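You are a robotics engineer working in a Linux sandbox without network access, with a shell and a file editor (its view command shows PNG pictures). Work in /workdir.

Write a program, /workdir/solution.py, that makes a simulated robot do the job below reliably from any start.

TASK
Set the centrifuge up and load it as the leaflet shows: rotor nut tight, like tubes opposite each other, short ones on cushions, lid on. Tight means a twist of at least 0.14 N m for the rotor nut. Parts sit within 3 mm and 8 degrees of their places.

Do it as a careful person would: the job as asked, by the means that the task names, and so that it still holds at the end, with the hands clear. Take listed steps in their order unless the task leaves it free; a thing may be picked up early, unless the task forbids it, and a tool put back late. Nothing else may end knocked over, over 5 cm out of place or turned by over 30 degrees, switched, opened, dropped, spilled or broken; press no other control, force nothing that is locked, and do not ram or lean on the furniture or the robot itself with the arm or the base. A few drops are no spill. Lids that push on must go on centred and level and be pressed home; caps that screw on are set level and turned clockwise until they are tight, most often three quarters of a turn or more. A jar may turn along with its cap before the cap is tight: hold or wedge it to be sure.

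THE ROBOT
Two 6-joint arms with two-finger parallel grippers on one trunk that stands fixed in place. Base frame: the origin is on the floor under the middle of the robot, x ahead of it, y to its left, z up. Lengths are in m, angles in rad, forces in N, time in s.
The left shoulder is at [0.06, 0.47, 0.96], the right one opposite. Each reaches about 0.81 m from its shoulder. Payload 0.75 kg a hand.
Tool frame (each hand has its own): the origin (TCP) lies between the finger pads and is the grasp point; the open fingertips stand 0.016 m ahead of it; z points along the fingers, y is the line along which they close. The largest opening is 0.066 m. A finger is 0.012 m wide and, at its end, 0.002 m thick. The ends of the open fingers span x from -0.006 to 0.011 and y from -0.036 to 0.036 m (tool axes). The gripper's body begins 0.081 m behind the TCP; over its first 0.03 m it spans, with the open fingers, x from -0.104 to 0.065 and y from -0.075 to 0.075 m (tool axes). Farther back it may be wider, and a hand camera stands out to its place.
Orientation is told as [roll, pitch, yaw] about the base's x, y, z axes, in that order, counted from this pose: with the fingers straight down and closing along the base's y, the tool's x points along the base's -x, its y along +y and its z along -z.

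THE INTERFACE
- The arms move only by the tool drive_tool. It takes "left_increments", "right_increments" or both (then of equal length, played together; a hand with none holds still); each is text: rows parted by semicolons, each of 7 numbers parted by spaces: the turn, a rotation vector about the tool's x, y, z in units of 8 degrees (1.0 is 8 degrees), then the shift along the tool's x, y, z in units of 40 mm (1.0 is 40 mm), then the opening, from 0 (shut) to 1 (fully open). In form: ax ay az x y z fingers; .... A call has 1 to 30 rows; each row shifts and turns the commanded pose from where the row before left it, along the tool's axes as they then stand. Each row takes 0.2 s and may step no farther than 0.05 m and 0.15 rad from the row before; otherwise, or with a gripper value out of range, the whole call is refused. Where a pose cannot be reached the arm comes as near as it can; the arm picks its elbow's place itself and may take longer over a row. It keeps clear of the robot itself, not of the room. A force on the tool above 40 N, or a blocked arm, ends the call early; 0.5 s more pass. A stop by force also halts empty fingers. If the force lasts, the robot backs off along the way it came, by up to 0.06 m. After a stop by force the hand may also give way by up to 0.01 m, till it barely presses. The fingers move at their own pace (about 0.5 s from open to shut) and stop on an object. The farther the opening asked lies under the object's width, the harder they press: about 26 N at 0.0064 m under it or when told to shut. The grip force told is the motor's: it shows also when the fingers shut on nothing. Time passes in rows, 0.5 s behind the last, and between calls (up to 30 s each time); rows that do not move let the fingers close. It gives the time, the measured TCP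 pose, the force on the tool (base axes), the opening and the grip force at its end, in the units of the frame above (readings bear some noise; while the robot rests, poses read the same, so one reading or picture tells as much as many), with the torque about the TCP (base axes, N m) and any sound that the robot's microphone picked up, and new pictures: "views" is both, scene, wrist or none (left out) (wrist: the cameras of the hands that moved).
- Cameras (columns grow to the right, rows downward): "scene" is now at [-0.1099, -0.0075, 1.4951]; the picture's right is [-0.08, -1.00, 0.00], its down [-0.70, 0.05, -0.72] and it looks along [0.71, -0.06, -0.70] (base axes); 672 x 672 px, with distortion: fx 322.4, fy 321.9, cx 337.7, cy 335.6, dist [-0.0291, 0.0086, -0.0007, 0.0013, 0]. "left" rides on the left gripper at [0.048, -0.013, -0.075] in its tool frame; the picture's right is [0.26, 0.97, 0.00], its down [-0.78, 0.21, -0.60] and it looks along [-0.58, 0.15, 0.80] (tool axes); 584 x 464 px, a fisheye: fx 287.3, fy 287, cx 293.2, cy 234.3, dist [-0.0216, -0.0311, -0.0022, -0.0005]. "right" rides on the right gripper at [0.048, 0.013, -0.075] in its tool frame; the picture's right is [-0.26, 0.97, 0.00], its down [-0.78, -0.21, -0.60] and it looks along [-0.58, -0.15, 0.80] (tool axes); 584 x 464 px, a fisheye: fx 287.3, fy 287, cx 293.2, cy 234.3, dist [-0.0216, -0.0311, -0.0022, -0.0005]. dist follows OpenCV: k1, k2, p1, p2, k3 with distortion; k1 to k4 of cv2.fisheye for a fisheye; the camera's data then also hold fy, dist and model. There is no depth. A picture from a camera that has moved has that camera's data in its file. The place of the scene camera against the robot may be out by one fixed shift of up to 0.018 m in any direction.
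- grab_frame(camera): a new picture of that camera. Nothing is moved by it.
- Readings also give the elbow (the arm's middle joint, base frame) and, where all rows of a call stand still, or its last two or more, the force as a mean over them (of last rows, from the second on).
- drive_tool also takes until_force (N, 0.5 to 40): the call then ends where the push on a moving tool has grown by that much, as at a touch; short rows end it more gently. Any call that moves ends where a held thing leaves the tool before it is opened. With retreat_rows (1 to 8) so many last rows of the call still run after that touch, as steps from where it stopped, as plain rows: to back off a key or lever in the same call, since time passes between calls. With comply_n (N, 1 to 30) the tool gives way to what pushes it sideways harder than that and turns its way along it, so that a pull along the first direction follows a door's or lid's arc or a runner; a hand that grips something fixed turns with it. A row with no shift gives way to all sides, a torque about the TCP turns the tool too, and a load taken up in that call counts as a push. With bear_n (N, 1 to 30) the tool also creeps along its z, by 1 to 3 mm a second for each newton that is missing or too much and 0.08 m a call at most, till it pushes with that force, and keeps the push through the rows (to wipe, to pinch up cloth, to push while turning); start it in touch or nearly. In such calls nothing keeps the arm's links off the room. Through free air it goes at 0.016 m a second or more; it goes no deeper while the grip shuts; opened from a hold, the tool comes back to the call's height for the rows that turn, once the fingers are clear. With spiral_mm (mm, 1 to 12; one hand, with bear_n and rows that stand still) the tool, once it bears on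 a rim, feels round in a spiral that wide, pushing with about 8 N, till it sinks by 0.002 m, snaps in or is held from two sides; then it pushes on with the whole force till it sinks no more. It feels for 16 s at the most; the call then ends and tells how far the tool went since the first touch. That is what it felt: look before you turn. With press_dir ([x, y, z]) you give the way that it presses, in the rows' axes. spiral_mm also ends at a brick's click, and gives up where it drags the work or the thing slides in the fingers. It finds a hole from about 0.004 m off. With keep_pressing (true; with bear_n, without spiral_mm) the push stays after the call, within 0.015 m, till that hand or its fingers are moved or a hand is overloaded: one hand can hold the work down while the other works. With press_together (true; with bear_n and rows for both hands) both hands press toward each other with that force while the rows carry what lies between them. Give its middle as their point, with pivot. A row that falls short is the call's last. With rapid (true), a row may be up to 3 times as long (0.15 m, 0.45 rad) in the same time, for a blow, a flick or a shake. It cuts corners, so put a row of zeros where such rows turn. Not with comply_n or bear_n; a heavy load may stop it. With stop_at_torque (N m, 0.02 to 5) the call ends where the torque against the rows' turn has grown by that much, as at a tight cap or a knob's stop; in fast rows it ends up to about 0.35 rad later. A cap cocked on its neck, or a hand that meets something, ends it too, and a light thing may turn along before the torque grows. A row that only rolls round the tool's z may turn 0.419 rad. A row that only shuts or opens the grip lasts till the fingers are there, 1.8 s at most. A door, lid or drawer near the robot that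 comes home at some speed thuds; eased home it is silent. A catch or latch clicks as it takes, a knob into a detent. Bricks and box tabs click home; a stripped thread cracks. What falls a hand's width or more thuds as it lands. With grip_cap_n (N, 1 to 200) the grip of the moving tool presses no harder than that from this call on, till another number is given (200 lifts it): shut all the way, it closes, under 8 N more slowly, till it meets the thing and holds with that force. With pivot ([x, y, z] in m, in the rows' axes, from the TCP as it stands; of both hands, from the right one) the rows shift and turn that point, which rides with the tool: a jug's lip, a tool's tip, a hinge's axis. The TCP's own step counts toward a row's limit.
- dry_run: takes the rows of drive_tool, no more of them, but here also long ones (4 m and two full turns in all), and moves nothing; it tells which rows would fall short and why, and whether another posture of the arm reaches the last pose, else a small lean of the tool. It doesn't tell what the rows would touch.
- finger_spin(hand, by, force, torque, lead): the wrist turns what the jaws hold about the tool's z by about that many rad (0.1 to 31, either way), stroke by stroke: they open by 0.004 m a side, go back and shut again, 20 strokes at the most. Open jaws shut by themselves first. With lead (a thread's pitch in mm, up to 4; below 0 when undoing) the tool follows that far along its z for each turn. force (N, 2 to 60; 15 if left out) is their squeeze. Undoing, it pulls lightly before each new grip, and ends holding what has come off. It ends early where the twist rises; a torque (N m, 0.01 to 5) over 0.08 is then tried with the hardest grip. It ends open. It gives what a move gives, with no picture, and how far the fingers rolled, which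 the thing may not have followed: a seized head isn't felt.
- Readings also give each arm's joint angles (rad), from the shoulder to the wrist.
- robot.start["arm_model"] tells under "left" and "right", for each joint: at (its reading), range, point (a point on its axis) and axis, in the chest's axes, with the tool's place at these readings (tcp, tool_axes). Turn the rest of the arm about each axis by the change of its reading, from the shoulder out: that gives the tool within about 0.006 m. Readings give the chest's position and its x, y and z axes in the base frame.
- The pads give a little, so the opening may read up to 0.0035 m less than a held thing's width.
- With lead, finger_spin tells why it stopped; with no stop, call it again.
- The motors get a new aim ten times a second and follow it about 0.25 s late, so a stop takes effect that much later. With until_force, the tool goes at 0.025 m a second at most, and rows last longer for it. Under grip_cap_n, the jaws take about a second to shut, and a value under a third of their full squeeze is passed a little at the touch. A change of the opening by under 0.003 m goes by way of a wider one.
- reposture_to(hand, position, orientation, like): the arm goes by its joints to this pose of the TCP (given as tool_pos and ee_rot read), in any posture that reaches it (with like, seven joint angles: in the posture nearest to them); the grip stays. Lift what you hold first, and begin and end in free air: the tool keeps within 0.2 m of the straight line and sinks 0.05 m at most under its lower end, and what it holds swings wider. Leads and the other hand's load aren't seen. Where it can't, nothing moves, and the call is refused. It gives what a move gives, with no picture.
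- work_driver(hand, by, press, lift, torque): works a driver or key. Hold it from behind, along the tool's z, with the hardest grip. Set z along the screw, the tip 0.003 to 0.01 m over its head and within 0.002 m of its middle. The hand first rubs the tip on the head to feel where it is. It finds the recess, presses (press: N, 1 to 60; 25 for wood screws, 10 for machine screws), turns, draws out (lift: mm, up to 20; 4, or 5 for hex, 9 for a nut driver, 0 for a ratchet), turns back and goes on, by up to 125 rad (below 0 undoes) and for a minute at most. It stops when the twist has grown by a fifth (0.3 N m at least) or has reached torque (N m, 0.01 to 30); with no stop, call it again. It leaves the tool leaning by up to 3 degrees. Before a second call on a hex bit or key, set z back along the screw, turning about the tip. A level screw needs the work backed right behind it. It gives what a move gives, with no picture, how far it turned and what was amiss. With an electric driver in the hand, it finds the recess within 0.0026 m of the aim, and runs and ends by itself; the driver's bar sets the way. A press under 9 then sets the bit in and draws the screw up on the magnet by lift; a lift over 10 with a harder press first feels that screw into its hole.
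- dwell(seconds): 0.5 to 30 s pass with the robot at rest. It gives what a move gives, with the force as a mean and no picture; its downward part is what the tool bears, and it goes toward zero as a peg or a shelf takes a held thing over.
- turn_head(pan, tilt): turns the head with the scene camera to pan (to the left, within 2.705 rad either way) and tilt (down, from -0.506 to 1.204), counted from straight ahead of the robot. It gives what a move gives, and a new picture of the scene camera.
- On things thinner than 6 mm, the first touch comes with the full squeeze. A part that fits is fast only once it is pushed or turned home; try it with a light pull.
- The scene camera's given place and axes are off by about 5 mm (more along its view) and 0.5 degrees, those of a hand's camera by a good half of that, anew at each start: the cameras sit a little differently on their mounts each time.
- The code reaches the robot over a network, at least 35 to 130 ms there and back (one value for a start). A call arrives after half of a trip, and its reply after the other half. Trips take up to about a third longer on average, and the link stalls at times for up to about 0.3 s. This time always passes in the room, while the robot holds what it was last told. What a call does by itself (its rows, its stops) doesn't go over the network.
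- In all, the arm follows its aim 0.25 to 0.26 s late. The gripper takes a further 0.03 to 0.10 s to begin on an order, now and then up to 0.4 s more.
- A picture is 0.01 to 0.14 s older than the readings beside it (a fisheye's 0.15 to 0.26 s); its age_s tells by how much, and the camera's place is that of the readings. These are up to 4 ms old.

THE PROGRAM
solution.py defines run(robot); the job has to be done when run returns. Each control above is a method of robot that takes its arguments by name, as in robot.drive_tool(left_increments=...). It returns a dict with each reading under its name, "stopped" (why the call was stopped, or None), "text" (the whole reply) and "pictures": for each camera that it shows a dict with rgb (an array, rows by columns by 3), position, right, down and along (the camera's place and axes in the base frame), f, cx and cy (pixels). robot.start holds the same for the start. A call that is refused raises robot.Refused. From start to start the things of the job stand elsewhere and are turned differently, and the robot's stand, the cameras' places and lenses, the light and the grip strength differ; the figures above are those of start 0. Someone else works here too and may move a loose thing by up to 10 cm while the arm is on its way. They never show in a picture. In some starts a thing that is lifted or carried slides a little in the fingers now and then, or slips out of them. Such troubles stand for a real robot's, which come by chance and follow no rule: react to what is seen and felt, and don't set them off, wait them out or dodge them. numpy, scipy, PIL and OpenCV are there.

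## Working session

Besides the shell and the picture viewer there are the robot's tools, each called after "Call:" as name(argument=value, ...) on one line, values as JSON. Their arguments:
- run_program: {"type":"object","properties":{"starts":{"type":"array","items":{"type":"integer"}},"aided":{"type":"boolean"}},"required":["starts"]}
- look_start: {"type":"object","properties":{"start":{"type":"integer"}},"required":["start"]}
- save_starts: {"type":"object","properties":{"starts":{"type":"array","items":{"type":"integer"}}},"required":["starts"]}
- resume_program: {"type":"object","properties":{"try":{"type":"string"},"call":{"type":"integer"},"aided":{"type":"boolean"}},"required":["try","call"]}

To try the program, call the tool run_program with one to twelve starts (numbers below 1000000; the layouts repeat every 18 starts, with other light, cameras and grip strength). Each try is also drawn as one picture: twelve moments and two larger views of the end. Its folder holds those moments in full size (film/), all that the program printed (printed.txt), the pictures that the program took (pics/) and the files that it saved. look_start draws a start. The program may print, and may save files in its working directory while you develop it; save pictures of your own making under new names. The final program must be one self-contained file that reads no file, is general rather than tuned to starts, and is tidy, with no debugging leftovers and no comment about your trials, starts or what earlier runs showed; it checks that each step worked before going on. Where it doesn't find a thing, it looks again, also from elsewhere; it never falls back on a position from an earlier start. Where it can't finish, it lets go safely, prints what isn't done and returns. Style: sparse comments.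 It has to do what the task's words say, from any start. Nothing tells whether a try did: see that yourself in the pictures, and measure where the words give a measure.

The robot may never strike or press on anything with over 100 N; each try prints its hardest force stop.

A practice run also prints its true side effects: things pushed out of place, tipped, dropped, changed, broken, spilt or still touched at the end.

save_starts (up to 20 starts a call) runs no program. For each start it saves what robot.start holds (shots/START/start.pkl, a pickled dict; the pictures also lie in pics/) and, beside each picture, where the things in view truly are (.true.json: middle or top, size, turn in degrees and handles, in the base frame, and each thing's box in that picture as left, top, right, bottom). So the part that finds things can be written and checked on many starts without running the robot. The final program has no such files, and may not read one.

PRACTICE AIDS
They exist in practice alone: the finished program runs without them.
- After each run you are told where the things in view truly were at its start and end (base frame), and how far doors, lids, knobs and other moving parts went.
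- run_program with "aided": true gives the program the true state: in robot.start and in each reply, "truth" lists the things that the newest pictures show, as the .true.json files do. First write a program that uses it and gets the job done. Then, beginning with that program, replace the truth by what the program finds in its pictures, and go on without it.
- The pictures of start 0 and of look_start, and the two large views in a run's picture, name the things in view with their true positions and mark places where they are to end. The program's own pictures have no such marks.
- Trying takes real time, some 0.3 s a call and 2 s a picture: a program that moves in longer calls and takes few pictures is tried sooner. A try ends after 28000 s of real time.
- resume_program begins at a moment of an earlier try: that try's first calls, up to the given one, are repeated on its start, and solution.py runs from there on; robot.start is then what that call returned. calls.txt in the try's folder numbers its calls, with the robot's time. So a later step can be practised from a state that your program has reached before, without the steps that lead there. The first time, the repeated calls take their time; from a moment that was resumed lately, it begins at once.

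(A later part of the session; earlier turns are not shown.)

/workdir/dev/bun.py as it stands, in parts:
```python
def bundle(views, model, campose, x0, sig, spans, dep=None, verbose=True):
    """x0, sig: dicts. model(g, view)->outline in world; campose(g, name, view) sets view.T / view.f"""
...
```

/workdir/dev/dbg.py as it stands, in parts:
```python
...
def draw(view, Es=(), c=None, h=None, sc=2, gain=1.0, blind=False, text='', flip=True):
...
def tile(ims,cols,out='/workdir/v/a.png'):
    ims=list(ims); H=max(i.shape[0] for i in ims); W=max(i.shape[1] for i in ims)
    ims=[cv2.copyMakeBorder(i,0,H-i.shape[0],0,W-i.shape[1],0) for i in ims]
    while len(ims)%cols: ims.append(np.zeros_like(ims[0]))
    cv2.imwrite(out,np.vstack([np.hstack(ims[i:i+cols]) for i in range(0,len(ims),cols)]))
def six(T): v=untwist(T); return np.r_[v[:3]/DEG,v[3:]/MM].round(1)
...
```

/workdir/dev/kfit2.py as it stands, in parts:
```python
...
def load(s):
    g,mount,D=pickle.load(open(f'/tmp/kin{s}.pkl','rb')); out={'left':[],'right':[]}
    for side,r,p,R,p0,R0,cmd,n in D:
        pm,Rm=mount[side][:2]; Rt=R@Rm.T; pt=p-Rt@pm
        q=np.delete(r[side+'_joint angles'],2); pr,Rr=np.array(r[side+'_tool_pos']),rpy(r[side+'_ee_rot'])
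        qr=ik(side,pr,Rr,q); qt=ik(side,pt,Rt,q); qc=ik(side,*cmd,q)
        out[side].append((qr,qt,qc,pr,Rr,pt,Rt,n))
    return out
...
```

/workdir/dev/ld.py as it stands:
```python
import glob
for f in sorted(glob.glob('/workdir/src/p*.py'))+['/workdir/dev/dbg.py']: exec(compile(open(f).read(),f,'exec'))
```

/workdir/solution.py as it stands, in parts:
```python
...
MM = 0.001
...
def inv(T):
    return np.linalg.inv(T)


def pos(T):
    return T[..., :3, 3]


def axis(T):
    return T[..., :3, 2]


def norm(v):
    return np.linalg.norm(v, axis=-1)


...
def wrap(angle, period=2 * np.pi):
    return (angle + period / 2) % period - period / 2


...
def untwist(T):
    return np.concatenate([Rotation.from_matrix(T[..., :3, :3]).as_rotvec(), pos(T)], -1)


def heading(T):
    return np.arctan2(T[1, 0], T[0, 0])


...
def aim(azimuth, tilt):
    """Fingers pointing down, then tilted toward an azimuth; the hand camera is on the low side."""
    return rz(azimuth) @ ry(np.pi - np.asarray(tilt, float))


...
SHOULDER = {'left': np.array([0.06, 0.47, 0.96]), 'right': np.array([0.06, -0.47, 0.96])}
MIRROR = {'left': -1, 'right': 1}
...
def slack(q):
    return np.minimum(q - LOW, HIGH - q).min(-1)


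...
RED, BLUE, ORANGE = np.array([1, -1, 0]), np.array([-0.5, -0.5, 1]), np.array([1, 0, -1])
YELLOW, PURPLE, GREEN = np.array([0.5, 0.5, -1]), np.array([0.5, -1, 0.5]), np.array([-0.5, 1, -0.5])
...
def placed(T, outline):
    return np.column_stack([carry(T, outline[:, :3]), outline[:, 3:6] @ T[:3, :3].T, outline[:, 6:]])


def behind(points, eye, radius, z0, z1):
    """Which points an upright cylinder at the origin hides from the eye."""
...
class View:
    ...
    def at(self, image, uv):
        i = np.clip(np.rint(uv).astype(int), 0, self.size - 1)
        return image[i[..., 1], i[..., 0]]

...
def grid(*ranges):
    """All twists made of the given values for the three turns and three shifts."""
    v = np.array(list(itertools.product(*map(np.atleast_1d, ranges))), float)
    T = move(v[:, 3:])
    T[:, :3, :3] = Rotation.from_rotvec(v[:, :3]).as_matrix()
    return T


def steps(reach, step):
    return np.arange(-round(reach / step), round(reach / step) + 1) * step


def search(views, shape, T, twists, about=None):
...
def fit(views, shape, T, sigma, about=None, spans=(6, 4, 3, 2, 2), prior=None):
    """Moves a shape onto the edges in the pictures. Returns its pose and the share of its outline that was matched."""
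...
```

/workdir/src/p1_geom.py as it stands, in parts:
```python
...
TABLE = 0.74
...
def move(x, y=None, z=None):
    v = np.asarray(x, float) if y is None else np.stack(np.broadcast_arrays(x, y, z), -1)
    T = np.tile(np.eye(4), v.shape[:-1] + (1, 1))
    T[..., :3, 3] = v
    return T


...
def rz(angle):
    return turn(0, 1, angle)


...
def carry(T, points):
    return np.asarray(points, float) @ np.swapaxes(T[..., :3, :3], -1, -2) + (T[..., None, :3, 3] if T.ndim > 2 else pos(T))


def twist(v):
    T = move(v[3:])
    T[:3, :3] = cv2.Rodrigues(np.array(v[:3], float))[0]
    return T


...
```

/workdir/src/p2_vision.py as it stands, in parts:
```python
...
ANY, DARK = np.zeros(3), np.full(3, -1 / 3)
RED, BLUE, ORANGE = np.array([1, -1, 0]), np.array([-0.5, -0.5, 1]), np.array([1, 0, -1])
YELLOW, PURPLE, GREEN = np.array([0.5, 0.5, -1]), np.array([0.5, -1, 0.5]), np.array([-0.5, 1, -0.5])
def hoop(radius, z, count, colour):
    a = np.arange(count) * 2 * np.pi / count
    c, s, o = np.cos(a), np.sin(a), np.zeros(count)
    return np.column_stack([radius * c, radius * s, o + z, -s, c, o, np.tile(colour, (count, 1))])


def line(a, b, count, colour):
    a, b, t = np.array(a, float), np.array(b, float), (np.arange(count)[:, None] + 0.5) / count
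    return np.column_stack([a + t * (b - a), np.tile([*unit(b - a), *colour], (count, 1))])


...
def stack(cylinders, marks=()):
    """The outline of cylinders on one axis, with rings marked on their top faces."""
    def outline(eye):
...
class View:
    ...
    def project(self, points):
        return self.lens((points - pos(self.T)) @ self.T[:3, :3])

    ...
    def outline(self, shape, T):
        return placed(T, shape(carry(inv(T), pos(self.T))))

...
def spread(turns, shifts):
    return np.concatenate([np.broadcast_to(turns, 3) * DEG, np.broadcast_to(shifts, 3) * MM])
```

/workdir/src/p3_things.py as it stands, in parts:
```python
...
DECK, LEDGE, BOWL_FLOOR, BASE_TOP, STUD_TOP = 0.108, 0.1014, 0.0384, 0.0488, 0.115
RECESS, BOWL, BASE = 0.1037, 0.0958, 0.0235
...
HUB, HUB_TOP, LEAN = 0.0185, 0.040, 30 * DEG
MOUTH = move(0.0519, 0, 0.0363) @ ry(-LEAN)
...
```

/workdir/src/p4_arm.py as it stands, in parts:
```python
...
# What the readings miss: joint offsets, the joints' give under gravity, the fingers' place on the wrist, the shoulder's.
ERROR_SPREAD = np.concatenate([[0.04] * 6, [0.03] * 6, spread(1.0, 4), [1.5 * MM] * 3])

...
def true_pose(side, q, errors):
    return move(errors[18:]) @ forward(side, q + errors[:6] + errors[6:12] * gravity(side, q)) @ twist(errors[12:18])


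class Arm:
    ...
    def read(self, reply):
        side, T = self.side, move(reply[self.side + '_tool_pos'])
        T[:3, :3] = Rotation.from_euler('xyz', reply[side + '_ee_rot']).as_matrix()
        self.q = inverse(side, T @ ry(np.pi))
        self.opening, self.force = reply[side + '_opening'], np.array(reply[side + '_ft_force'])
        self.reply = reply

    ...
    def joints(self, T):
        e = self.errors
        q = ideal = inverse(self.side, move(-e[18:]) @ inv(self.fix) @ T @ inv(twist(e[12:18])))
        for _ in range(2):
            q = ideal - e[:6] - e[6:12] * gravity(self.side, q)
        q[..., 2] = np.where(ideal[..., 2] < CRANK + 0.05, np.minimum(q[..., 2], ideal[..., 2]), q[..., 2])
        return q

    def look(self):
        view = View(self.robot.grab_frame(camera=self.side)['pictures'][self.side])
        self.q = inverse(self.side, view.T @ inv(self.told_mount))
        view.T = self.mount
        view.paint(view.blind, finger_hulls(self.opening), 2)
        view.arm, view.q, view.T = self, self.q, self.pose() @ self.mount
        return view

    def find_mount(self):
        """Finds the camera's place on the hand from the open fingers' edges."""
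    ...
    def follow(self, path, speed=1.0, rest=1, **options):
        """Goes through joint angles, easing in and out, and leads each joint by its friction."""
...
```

View /workdir/v/a.png

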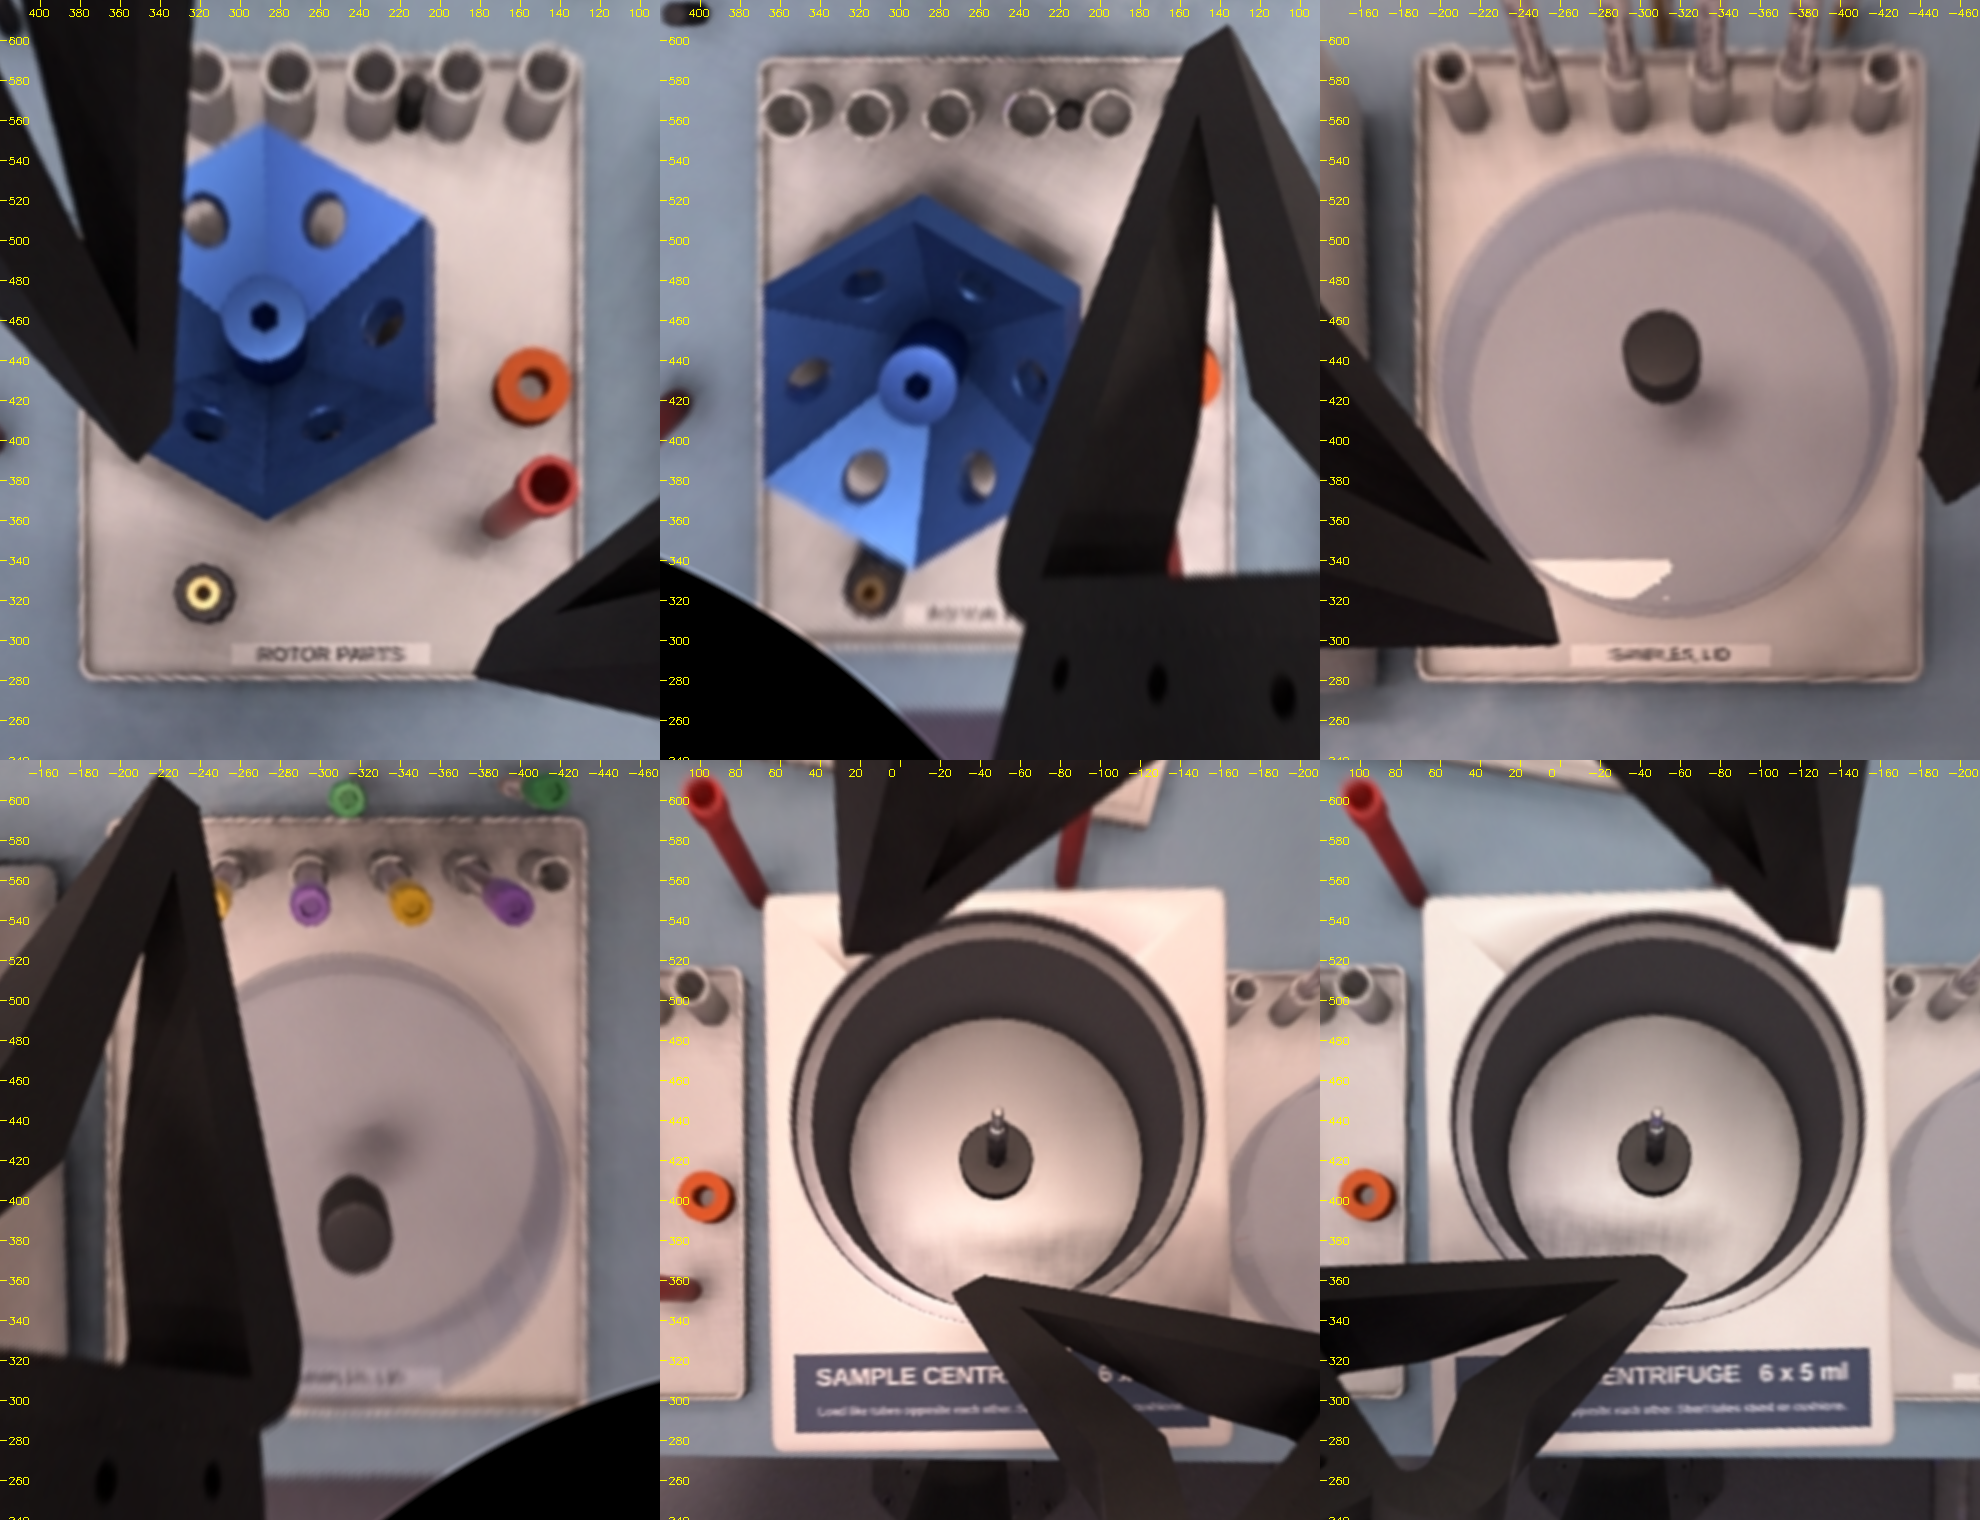

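```bash
cd /workdir/dev; cat > a8.py <<'E'
exec(open('/workdir/dev/l8.py').read()); exec(open('/workdir/dev/bun.py').read())
def job(keys,model,params,spans=(5,4,3,2,2,2),res=(0.1,0.5)):
    views={k:V[k] for k in keys if k in V}; x0={};sig={}
    for k,v in views.items():
        v.T0=v.T.copy()
        for i in range(6): x0[f'c_{k}_{i}']=0; sig[f'c_{k}_{i}']=spread(*res)[i]
    for k,val in params.items(): x0[k]=val/1000; sig[k]=0.002
    def campose(g,n,v): v.T=v.T0@twist([g[f'c_{n}_{i}'] for i in range(6)])
    g,sd=bundle(views,model,campose,x0,sig,spans,lambda k,n:not k.startswith('c_') or k.startswith(f'c_{n}_'),verbose=False)
    print({k:(round(float(g[k])*1000,1),round(float(sd[k])*1000,2)) for k in params},[np.median(abs(v.res)).round(2).item() for v in views.values()])
    return g
ims=[]
def show(k,P,h=45,sc=5,gain=1.5): ims.append(draw(V[k],[V[k].E],c=V[k].project(np.array(P)),h=h,sc=sc,gain=gain,text=k))
job(['lnut0','lnut1','lnut3','lsur0','lsur1','lring1'],lambda g,n,v:v.outline(stack([(g['r'],0,g['h'],DARK)],[(g['b'],g['h2'],ORANGE),(g['c'],g['h2'],DARK)]),move(g['x'],g['y'],0.744)),dict(r=14,h=14,h2=14,b=7.5,c=3.2,x=324,y=318))
show('lnut0',[.324,.318,.752]); show('lnut1',[.324,.318,.752])
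job(['lcush0','lcush1','lcush3'],lambda g,n,v:v.outline(stack([(g['r'],0,g['h'],DARK)]),move(g['x'],g['y'],0.74)),dict(r=6.4,h=20,x=613,y=417),spans=(8,6,4,3,2,2))
show('lcush1',[.613,.417,.75])
def lid(g,n,v):
    return v.outline(lambda eye:np.vstack([stack([(g['r'],g['z1'],0.060,DARK),(g['r2'],g['z0'],g['z1'],DARK)])(eye),hoop(g['R'],g['H'],90,ANY),hoop(g['R2'],0,90,ANY)]),move(g['x'],g['y'],0.744))
job(['rlid0','rlid1','rlid3','rsur0','rsur3','rsur1'],lid,dict(r=15.5,z1=46,r2=11,z0=32,R=103,H=30,R2=103,x=415,y=-315),spans=(8,6,5,4,3,2,2))
show('rlid1',[.415,-.315,.79]); show('rlid0',[.415,-.315,.77],h=225,sc=1); show('rlid3',[.415,-.315,.77],h=225,sc=1)
def tray(g,n,v):
    c=[[x,y,g['hz']] for x,y in ((-g['a'],-g['b']),(g['a'],-g['b']),(g['a'],g['b']),(-g['a'],g['b']))]
    T=move(g['x'],g['y'],0.74); out=[v.outline(lambda e:np.vstack([line(c[i],c[(i+1)%4],25,ORANGE) for i in range(4)]),T)]
    for k in range(6): out.append(v.outline(lambda e:np.vstack([hoop(g['ro'],g['H'],24,-DARK),hoop(g['ri'],g['H'],20,DARK)]),T@move(g['hx'],0.04*k-0.1,0)))
    return np.vstack(out)
job(['lsur0','lsur1','lsur2','lsur3','lsur4','lring0','lring1','lring3','lnut0','lnut1','lnut3'],tray,dict(a=157.5,b=126,hz=8,x=437.5,y=255,ro=12.8,ri=10,H=24,hx=125.5))
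show('lring1',[.563,.2,.76],h=75,sc=3); show('lnut1',[.3,.36,.75],h=75,sc=3)
job(['rsur0','rsur3','rsur4','rlid0','rlid1','rlid3','rtube0','rtube1','rtube2','rtube3'],tray,dict(a=157.5,b=126,hz=8,x=437.5,y=-315,ro=10.3,ri=7.5,H=24,hx=125.5))
show('rtube0',[.563,-.25,.76],h=75,sc=3)
job(['rgreen0','rgreen1','rgreen2','rgreen3'],lambda g,n,v:v.outline(stack([(g['r'],0.006,g['z1'],ANY),(g['R'],g['z1'],g['L'],GREEN)]),move(g['x'],g['y'],0.74)),dict(r=6.2,R=7.8,z1=47,L=63,x=607,y=-400))
show('rgreen1',[.607,-.4,.775],h=56,sc=4)
Mx=move(0.44103,-0.04866,TABLE)@rz(0.02036)
def spin(g,n,v): return np.vstack([v.outline(machine_outline,Mx),v.outline(stack([(g['r'],0.055,g['z1'],ANY),(g['r2'],g['z1']+0.003,g['z2'],ANY)]),Mx@move(g['x'],g['y'],0))])
job([k for k in V if 'cal' in k],spin,dict(r=6,z1=96,r2=3,z2=115,x=0,y=0),spans=(3,2,2))
show('rcal5',carry(Mx,[0,0,0.085]));show('lcal4',carry(Mx,[0,0,0.085]))
tile(ims,4)
E
time python3 a8.py
```

```text
{'r': (14.1, 0.07), 'h': (16.2, 0.27), 'h2': (17.5, 0.22), 'b': (7.8, 0.07), 'c': (3.4, 0.07), 'x': (322.0, 0.29), 'y': (316.1, 0.29)} [0.29, 0.15, 0.96, 0.15, 0.25, 0.13]
{'r': (6.4, 0.07), 'h': (19.3, 0.33), 'x': (613.8, 0.44), 'y': (416.9, 0.37)} [0.29, 0.25, 0.26]
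{'r': (15.8, 0.05), 'z1': (46.5, 0.24), 'r2': (9.5, 0.73), 'z0': (35.7, 0.98), 'R': (103.4, 0.12), 'H': (34.9, 0.16), 'R2': (102.4, 0.13), 'x': (414.9, 0.26), 'y': (-315.1, 0.26)} [0.22, 0.36, 0.4, 0.3, 0.28, 0.32]
{'a': (155.1, 0.14), 'b': (125.1, 0.11), 'hz': (9.6, 0.26), 'x': (435.3, 0.21), 'y': (255.0, 0.2), 'ro': (13.3, 0.05), 'ri': (9.9, 0.05), 'H': (27.5, 0.24), 'hx': (127.8, 0.13)} [0.2, 0.14, 0.13, 0.19, 0.16, 0.27, 0.33, 0.26, 0.5, 0.51, 0.5]
{'a': (155.0, 0.14), 'b': (124.9, 0.12), 'hz': (10.8, 0.26), 'x': (435.1, 0.21), 'y': (-315.2, 0.2), 'ro': (10.3, 0.04), 'ri': (7.8, 0.04), 'H': (29.0, 0.21), 'hx': (128.0, 0.13)} [0.44, 0.26, 0.32, 0.41, 0.37, 0.41, 0.28, 0.4, 0.33, 0.44]
{'r': (5.8, 0.08), 'R': (7.9, 0.06), 'z1': (46.7, 0.31), 'L': (62.5, 0.29), 'x': (607.1, 0.4), 'y': (-400.1, 0.31)} [0.19, 0.29, 0.31, 0.4]
{'r': (6.4, 0.04), 'z1': (94.3, 0.15), 'r2': (1.4, 0.06), 'z2': (115.2, 0.12), 'x': (0.2, 0.06), 'y': (0.3, 0.05)} [0.14, 0.21, 0.21, 0.22, 0.32, 0.24, 0.14, 0.18, 0.12, 0.21, 0.14, 0.18, 0.16, 0.17, 0.15, 0.16]
real	0m10.527s
user	0m12.674s
sys	0m0.712s
```

View /workdir/v/a.png

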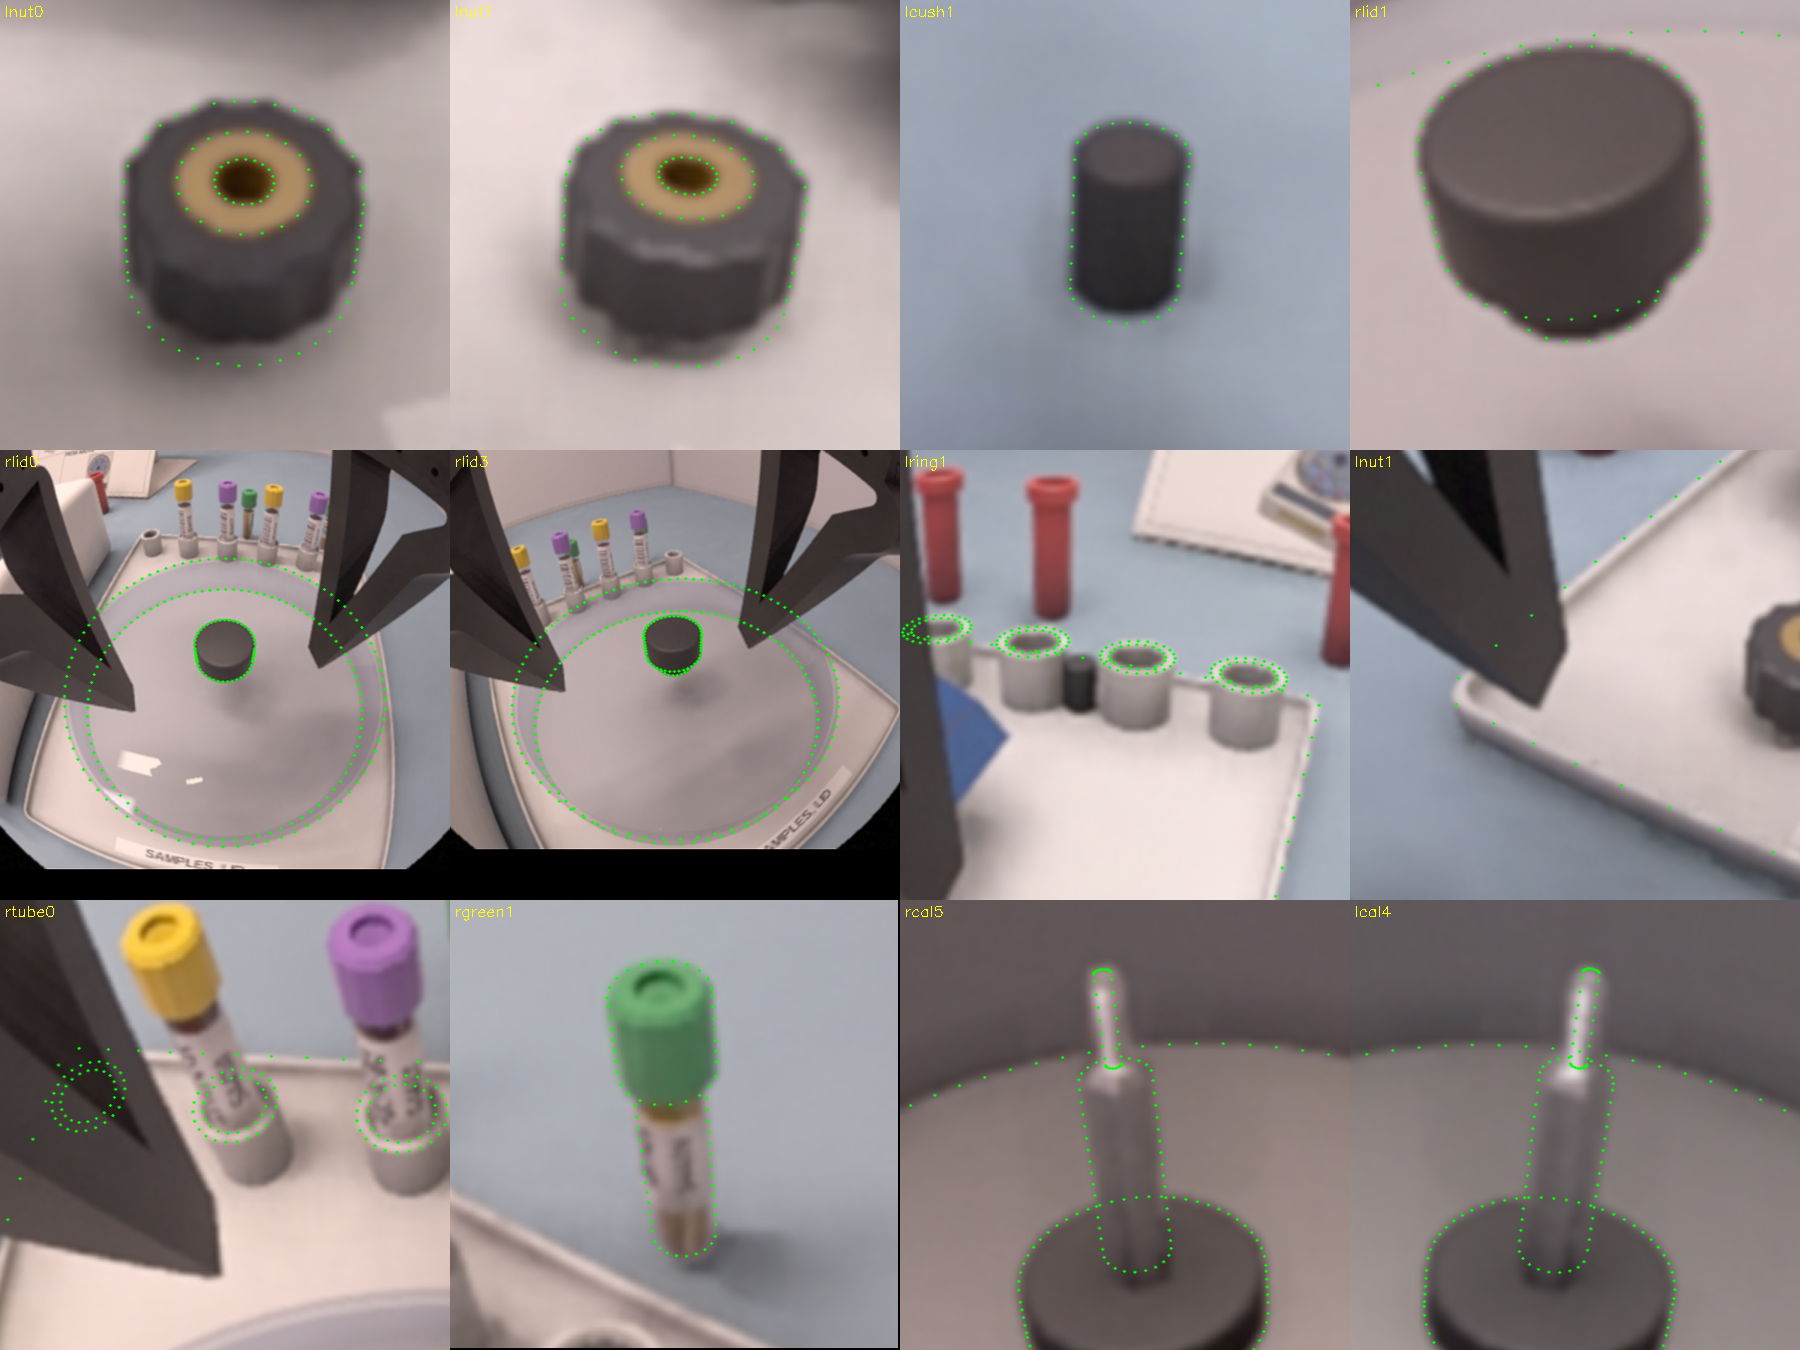

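```bash
cd /workdir/src && cat >> p3_things.py <<'E'


def rotor_gap(P):
    r, z = norm(P[:, :2]), P[:, 2]
    out = np.max(abs(P[:, :2] @ [[1, 0.5, -0.5], [0, 0.866, 0.866]]), 1)
    funnel = np.maximum((z - MOUTH[2, 3] - (out - MOUTH[0, 3]) * np.tan(LEAN)) * np.cos(LEAN), z - 0.046)
    return np.minimum(np.max([funnel, out - 0.076, -z], 0), np.max([r - HUB, z - HUB_TOP, -z], 0))


# ---------------------------------------------------------------- the trays

TRAY_HALF, TRAY_FLOOR, TRAY_RIM, HOLDER_TOP = np.array([0.155, 0.125]), 0.004, 0.010, 0.028
HOLDERS = [move(0.128, y, 0) for y in np.linspace(-0.1, 0.1, 6)]


def tray_rim(eye):
    corners = [[x * TRAY_HALF[0], y * TRAY_HALF[1], TRAY_RIM] for x, y in ((-1, -1), (1, -1), (1, 1), (-1, 1))]
    return np.vstack([line(corners[i], corners[(i + 1) % 4], 25, ORANGE) for i in range(4)])


class Tray:
    def __init__(self, outer, inner):
        self.outer, self.inner, self.T = outer, inner, None

    def outline(self, eye):
        holder = np.vstack([hoop(self.outer, HOLDER_TOP, 20, -DARK), hoop(self.inner, HOLDER_TOP, 16, DARK)])
        return np.vstack([tray_rim(eye)] + [placed(T, holder) for T in HOLDERS])

    def inside(self, points):
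        return (abs(carry(inv(self.T), points)[..., :2]) - TRAY_HALF).max(-1)

    def gap(self, points):
        P = carry(inv(self.T), points)
        rim = box_gap(abs(self.inside(points) + 2 * MM) - 2 * MM, P[:, 2] - TRAY_RIM)
        off = np.hypot(P[:, 0] - HOLDERS[0][0, 3], P[:, 1] - np.clip(P[:, 1] - wrap(P[:, 1] - 0.02, 0.04), -0.1, 0.1))
        return np.minimum(rim, box_gap(off - self.outer, P[:, 2] - HOLDER_TOP))


def box_gap(*beyond):
    return norm(np.maximum(np.stack(beyond, -1), 0)) + np.minimum(np.max(beyond, 0), 0)


# ---------------------------------------------------------------- the parts

class Kind:
    """A sort of part: cylinders (radius, bottom, top, colour), and where the fingers take it (height, radius)."""

    def __init__(self, name, count, colour, cylinders, grip, marks=(), outline=None, lies=False):
        self.name, self.count, self.colour, self.cylinders, self.lies = name, count, colour, cylinders, lies
        self.grip_height, self.grip_radius = grip
        self.outline = outline or stack(cylinders, marks)
        self.radius, self.length = max(c[0] for c in cylinders), max(c[2] for c in cylinders)
        coloured = [c for c in cylinders if c[3] is colour]
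        self.middle = (coloured[0][1] + coloured[-1][2]) / 2
        self.patch = stack(coloured)
        self.hulls = [np.vstack([hoop(r, z, 12, ANY)[:, :3] for z in (z0, z1)]) for r, z0, z1, _ in cylinders]

    def gap(self, P):
        if self is ROTOR:
            return rotor_gap(P)
        r, z = norm(P[:, :2]), P[:, 2]
        return np.min([box_gap(r - radius, z - z1, z0 - z) for radius, z0, z1, _ in self.cylinders], 0)


def tube(name, colour, length):
    return Kind(name, 2, colour, [(0.006, 0.004, length - 0.016, ANY), (0.0079, length - 0.016, length, colour)],
                (length - 0.007, 0.0079), lies=True)


KNOB = [(0.0100, 0.035, 0.0465, DARK), (0.0158, 0.0465, 0.060, DARK)]


def lid_outline(eye):
    rims = np.vstack([hoop(0.1034, 0.035, 70, ANY), hoop(0.1024, 0, 70, ANY)])
    return np.vstack([stack(KNOB)(eye), rims[~behind(rims, eye, 0.018, 0.035, 0.062)]])


RING = Kind('damper ring', 1, ORANGE, [(0.0177, 0, 0.010, ORANGE)], (0.005, 0.0177), [(0.0077, 0.010, ANY)])
ROTOR = Kind('rotor', 1, BLUE, [(0.081, 0.028, 0.046, BLUE)], (0.034, HUB), outline=rotor_outline)
NUT = Kind('rotor nut', 1, DARK, [(0.0141, 0.0035, 0.0165, DARK)], (0.010, 0.0141), [(0.0078, 0.0175, ORANGE), (0.0034, 0.0175, DARK)])
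SLEEVE = Kind('sleeve', 6, RED, [(0.0087, 0, 0.0585, RED), (0.0116, 0.0585, 0.066, RED)], (0.062, 0.0116), [(0.008, 0.066, DARK)], lies=True)
CUSHION = Kind('cushion', 2, DARK, [(0.0064, 0.0004, 0.0197, DARK)], (0.018, 0.0064), lies=True)
GREEN_TUBE, PURPLE_TUBE, YELLOW_TUBE = tube('green tube', GREEN, 0.0627), tube('purple tube', PURPLE, 0.0827), tube('yellow tube', YELLOW, 0.0827)
LID = Kind('lid', 1, DARK, [(0.1034, 0, 0.035, ANY)] + KNOB, (0.053, 0.0158), outline=lid_outline)
KINDS = [ROTOR, LID, SLEEVE, RING, YELLOW_TUBE, PURPLE_TUBE, GREEN_TUBE, NUT, CUSHION]


class Part:
    def __init__(self, kind, T):
        self.kind, self.T, self.seated = kind, T, False
E
cd /workdir && cat > dev/rec.py <<'E'

class Recorder:
    """Passes calls on to the robot and keeps the replies."""
    def __init__(s, robot):
        s.robot, s.Refused, s.start, s.n, s.t0 = robot, robot.Refused, robot.start, 0, time.time()
        s.f = open('calls.pkl', 'wb'); s.keep('start', {}, robot.start); s.truth = robot.start.get('truth'); s.pics = 0; s.busy = 0
    def keep(s, name, kw, r):
        r = {k: v for k, v in r.items() if k not in SHOULDER and k != 'scene'}
        if r.get('pictures'): r['pictures'] = {c: {**p, 'rgb': cv2.imencode('.png', p['rgb'])[1]} for c, p in r['pictures'].items()}
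        pickle.dump((name, kw, r), s.f); s.f.flush()
    def __getattr__(s, name):
        def call(**kw):
            t = time.time(); r = getattr(s.robot, name)(**kw); s.busy += time.time() - t; s.n += 1; s.keep(name, kw, r)
            if r.get('pictures'): s.truth = r.get('truth'); s.pics += 1
            return r
        return call
def records(folder):
    out = []
    with open(folder + '/calls.pkl', 'rb') as f:
        while True:
            try: out.append(pickle.load(f))
            except EOFError: return out
def unpack(r):
    r = dict(r)
    if r.get('pictures'): r['pictures'] = {c: {**p, 'rgb': cv2.imdecode(p['rgb'], 1)} for c, p in r['pictures'].items()}
    return r
class Done(BaseException): pass
class Replayer:
    def __init__(s, folder, n=0):
        s.log = records(folder); s.n = n; s.start = unpack(s.log[n][2]); s.Refused = KeyError; s.truth = s.start.get('truth'); s.t0 = time.time(); s.pics = 0; s.busy = 0
    def __getattr__(s, name):
        def call(**kw):
            s.n += 1
            if s.n >= len(s.log) or s.log[s.n][0] != name: raise Done((s.n, name))
            r = unpack(s.log[s.n][2])
            if r.get('pictures'): s.truth = r.get('truth')
            return r
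        return call
E
cat > dev/x3.py <<'E'

def calibrate(arms, machine):
    def residuals(x):
        M = move(x[0], x[1], TABLE) @ rz(x[2]); out=[]
        for arm, e in zip(arms, x[3:].reshape(-1, 21)):
            out.append(e / ERROR_SPREAD)
            if arm.sightings:
                q, C = (np.array(v) for v in zip(*arm.sightings))
                out.append((untwist(inv(M @ C) @ true_pose(arm.side, q, e) @ arm.mount) / spread(0.25, 1.0)).ravel())
        return np.concatenate(out + [(x[:2] - pos(machine)[:2]) / 0.02])
    x = np.concatenate([pos(machine)[:2], [heading(machine)]] + [arm.errors for arm in arms])
    r = least_squares(residuals, x, loss='soft_l1', f_scale=2, x_scale=0.01, max_nfev=12); x=r.x
    for arm, e in zip(arms, x[3:].reshape(-1, 21)): arm.errors = e
    return move(x[0], x[1], TABLE) @ rz(x[2])
def camera_at(arm, target, distance, R):
    C = R @ arm.mount
    return move(np.array(target) - pos(C) - distance * axis(C)) @ R
def run(robot):
    robot=Recorder(robot); log=[]; t0=time.time()
    arms=[Arm(robot,s) for s in SHOULDER]
    home={a.side:a.joints(move(0.27,SHOULDER[a.side][1]*1.3,1.05)@aim(0.5*-MIRROR[a.side],0)) for a in arms}
    for a in arms: a.follow([home[a.side]],speed=1.15); print(a.side,a.find_mount())
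    v=View(robot.turn_head(pan=0,tilt=0.85)['pictures']['scene']); log.append(('scene','scene',robot.n,None,None))
    T=search([v],lambda eye:hoop(RECESS,DECK,60,DARK),move(0.45,0,TABLE),grid(0,0,0,steps(0.2,0.005),steps(0.4,0.005),0))
    T=search([v],label_outline,T,grid(0,0,steps(np.pi,0.03),0,0,0))
    M,m=fit([v],machine_outline,T,spread([0,0,5],[20,20,0]),spans=(4,3,2,2))
    def shot(a,T,tag,anchor=True):
        nonlocal M
        q=a.joints(T)
        if slack(q)<0: print('skip',tag); return
        a.follow([q],rest=1,speed=1.15); v=a.look(); m=0
        if anchor:
            big=0.13 if len(a.sightings)<2 else 0.04
            S=search([v],machine_outline,M,grid(steps(big,0.012),steps(big,0.012),steps(big*0.7,0.03),0,0,0),about=v.T)
            S,m=fit([v],machine_outline,S,spread(4,20),about=v.T,spans=(12,8,6,4,3,2,2),prior=M)
            n=(v.at(v.blind,v.project(v.outline(machine_outline,S)[:,:3]))==0).sum()
            print(tag,a.side,round(m,2),n,six(inv(v.T)@S@inv(M)@v.T),round(time.time()-t0))
            if m>0.6 and n>100:
                a.sightings.append((a.q.copy(),inv(S)@v.T)); M=calibrate(arms,M)
        log.append((tag,a.side,robot.n,a.q.copy(),a.opening))
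    for a in arms:
        d=pos(M)-SHOULDER[a.side]; az=np.arctan2(d[1],d[0]); sg=MIRROR[a.side]
        for i,(daz,tilt,roll,dist) in enumerate([(0,0,0,0.28),(0.5,0.5,0,0.22),(-0.5,0.5,0,0.22),(0,0.6,-1.2,0.25),(0,0.6,1.2,0.25),(0.3,0.7,2.3,0.25)]):
            for extra in (0,0.15,0.3,0.45):
                T=camera_at(a,pos(M)+[0,0,0.09],dist,aim(az+daz*sg,tilt+extra)@rz(roll*sg)); T[2,3]=max(T[2,3],0.93)
                if slack(a.joints(T))>0: break
            shot(a,T,'cal%d'%i)
        for i,(x,y) in enumerate([(0.63,-0.1),(0.64,-0.3),(0.62,-0.5),(0.42,-0.48),(0.4,-0.28)]):
            P=np.array([x,pos(M)[1]+y*sg,TABLE]); d=P-SHOULDER[a.side]; az=np.arctan2(d[1],d[0])
            for tilt,roll in ([(-0.3,0),(0,0)] if i>2 else [(0.6,2.7),(0.75,2.7),(0.9,2.7),(1.0,2.7),(1.1,2.7)]):
                T=camera_at(a,P,0.32,aim(az,tilt)@rz(roll*sg))
                if slack(a.joints(T))>0: break
            shot(a,T,'sur%d'%i,anchor=False)
        a.follow([home[a.side]],speed=1.15)
    print('M',six(M),time.time()-t0,robot.busy)
    pickle.dump((log,M,[(a.errors,a.mount,a.sightings) for a in arms]),open('log.pkl','wb'))
E
sed -i 's/spread(1.0, 4), \[1.5 \* MM\] \* 3/spread(0.5, 1.5), [3 * MM] * 3/' src/p4_arm.py
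sed -i "s#\['/workdir/dev/dbg.py'\]#['/workdir/dev/dbg.py','/workdir/dev/rec.py']#" dev/ld.py
cat src/p*.py dev/dbg.py dev/rec.py dev/x3.py > solution.py; python3 -c "exec(open('solution.py').read())"
```

```text
(no output)
```

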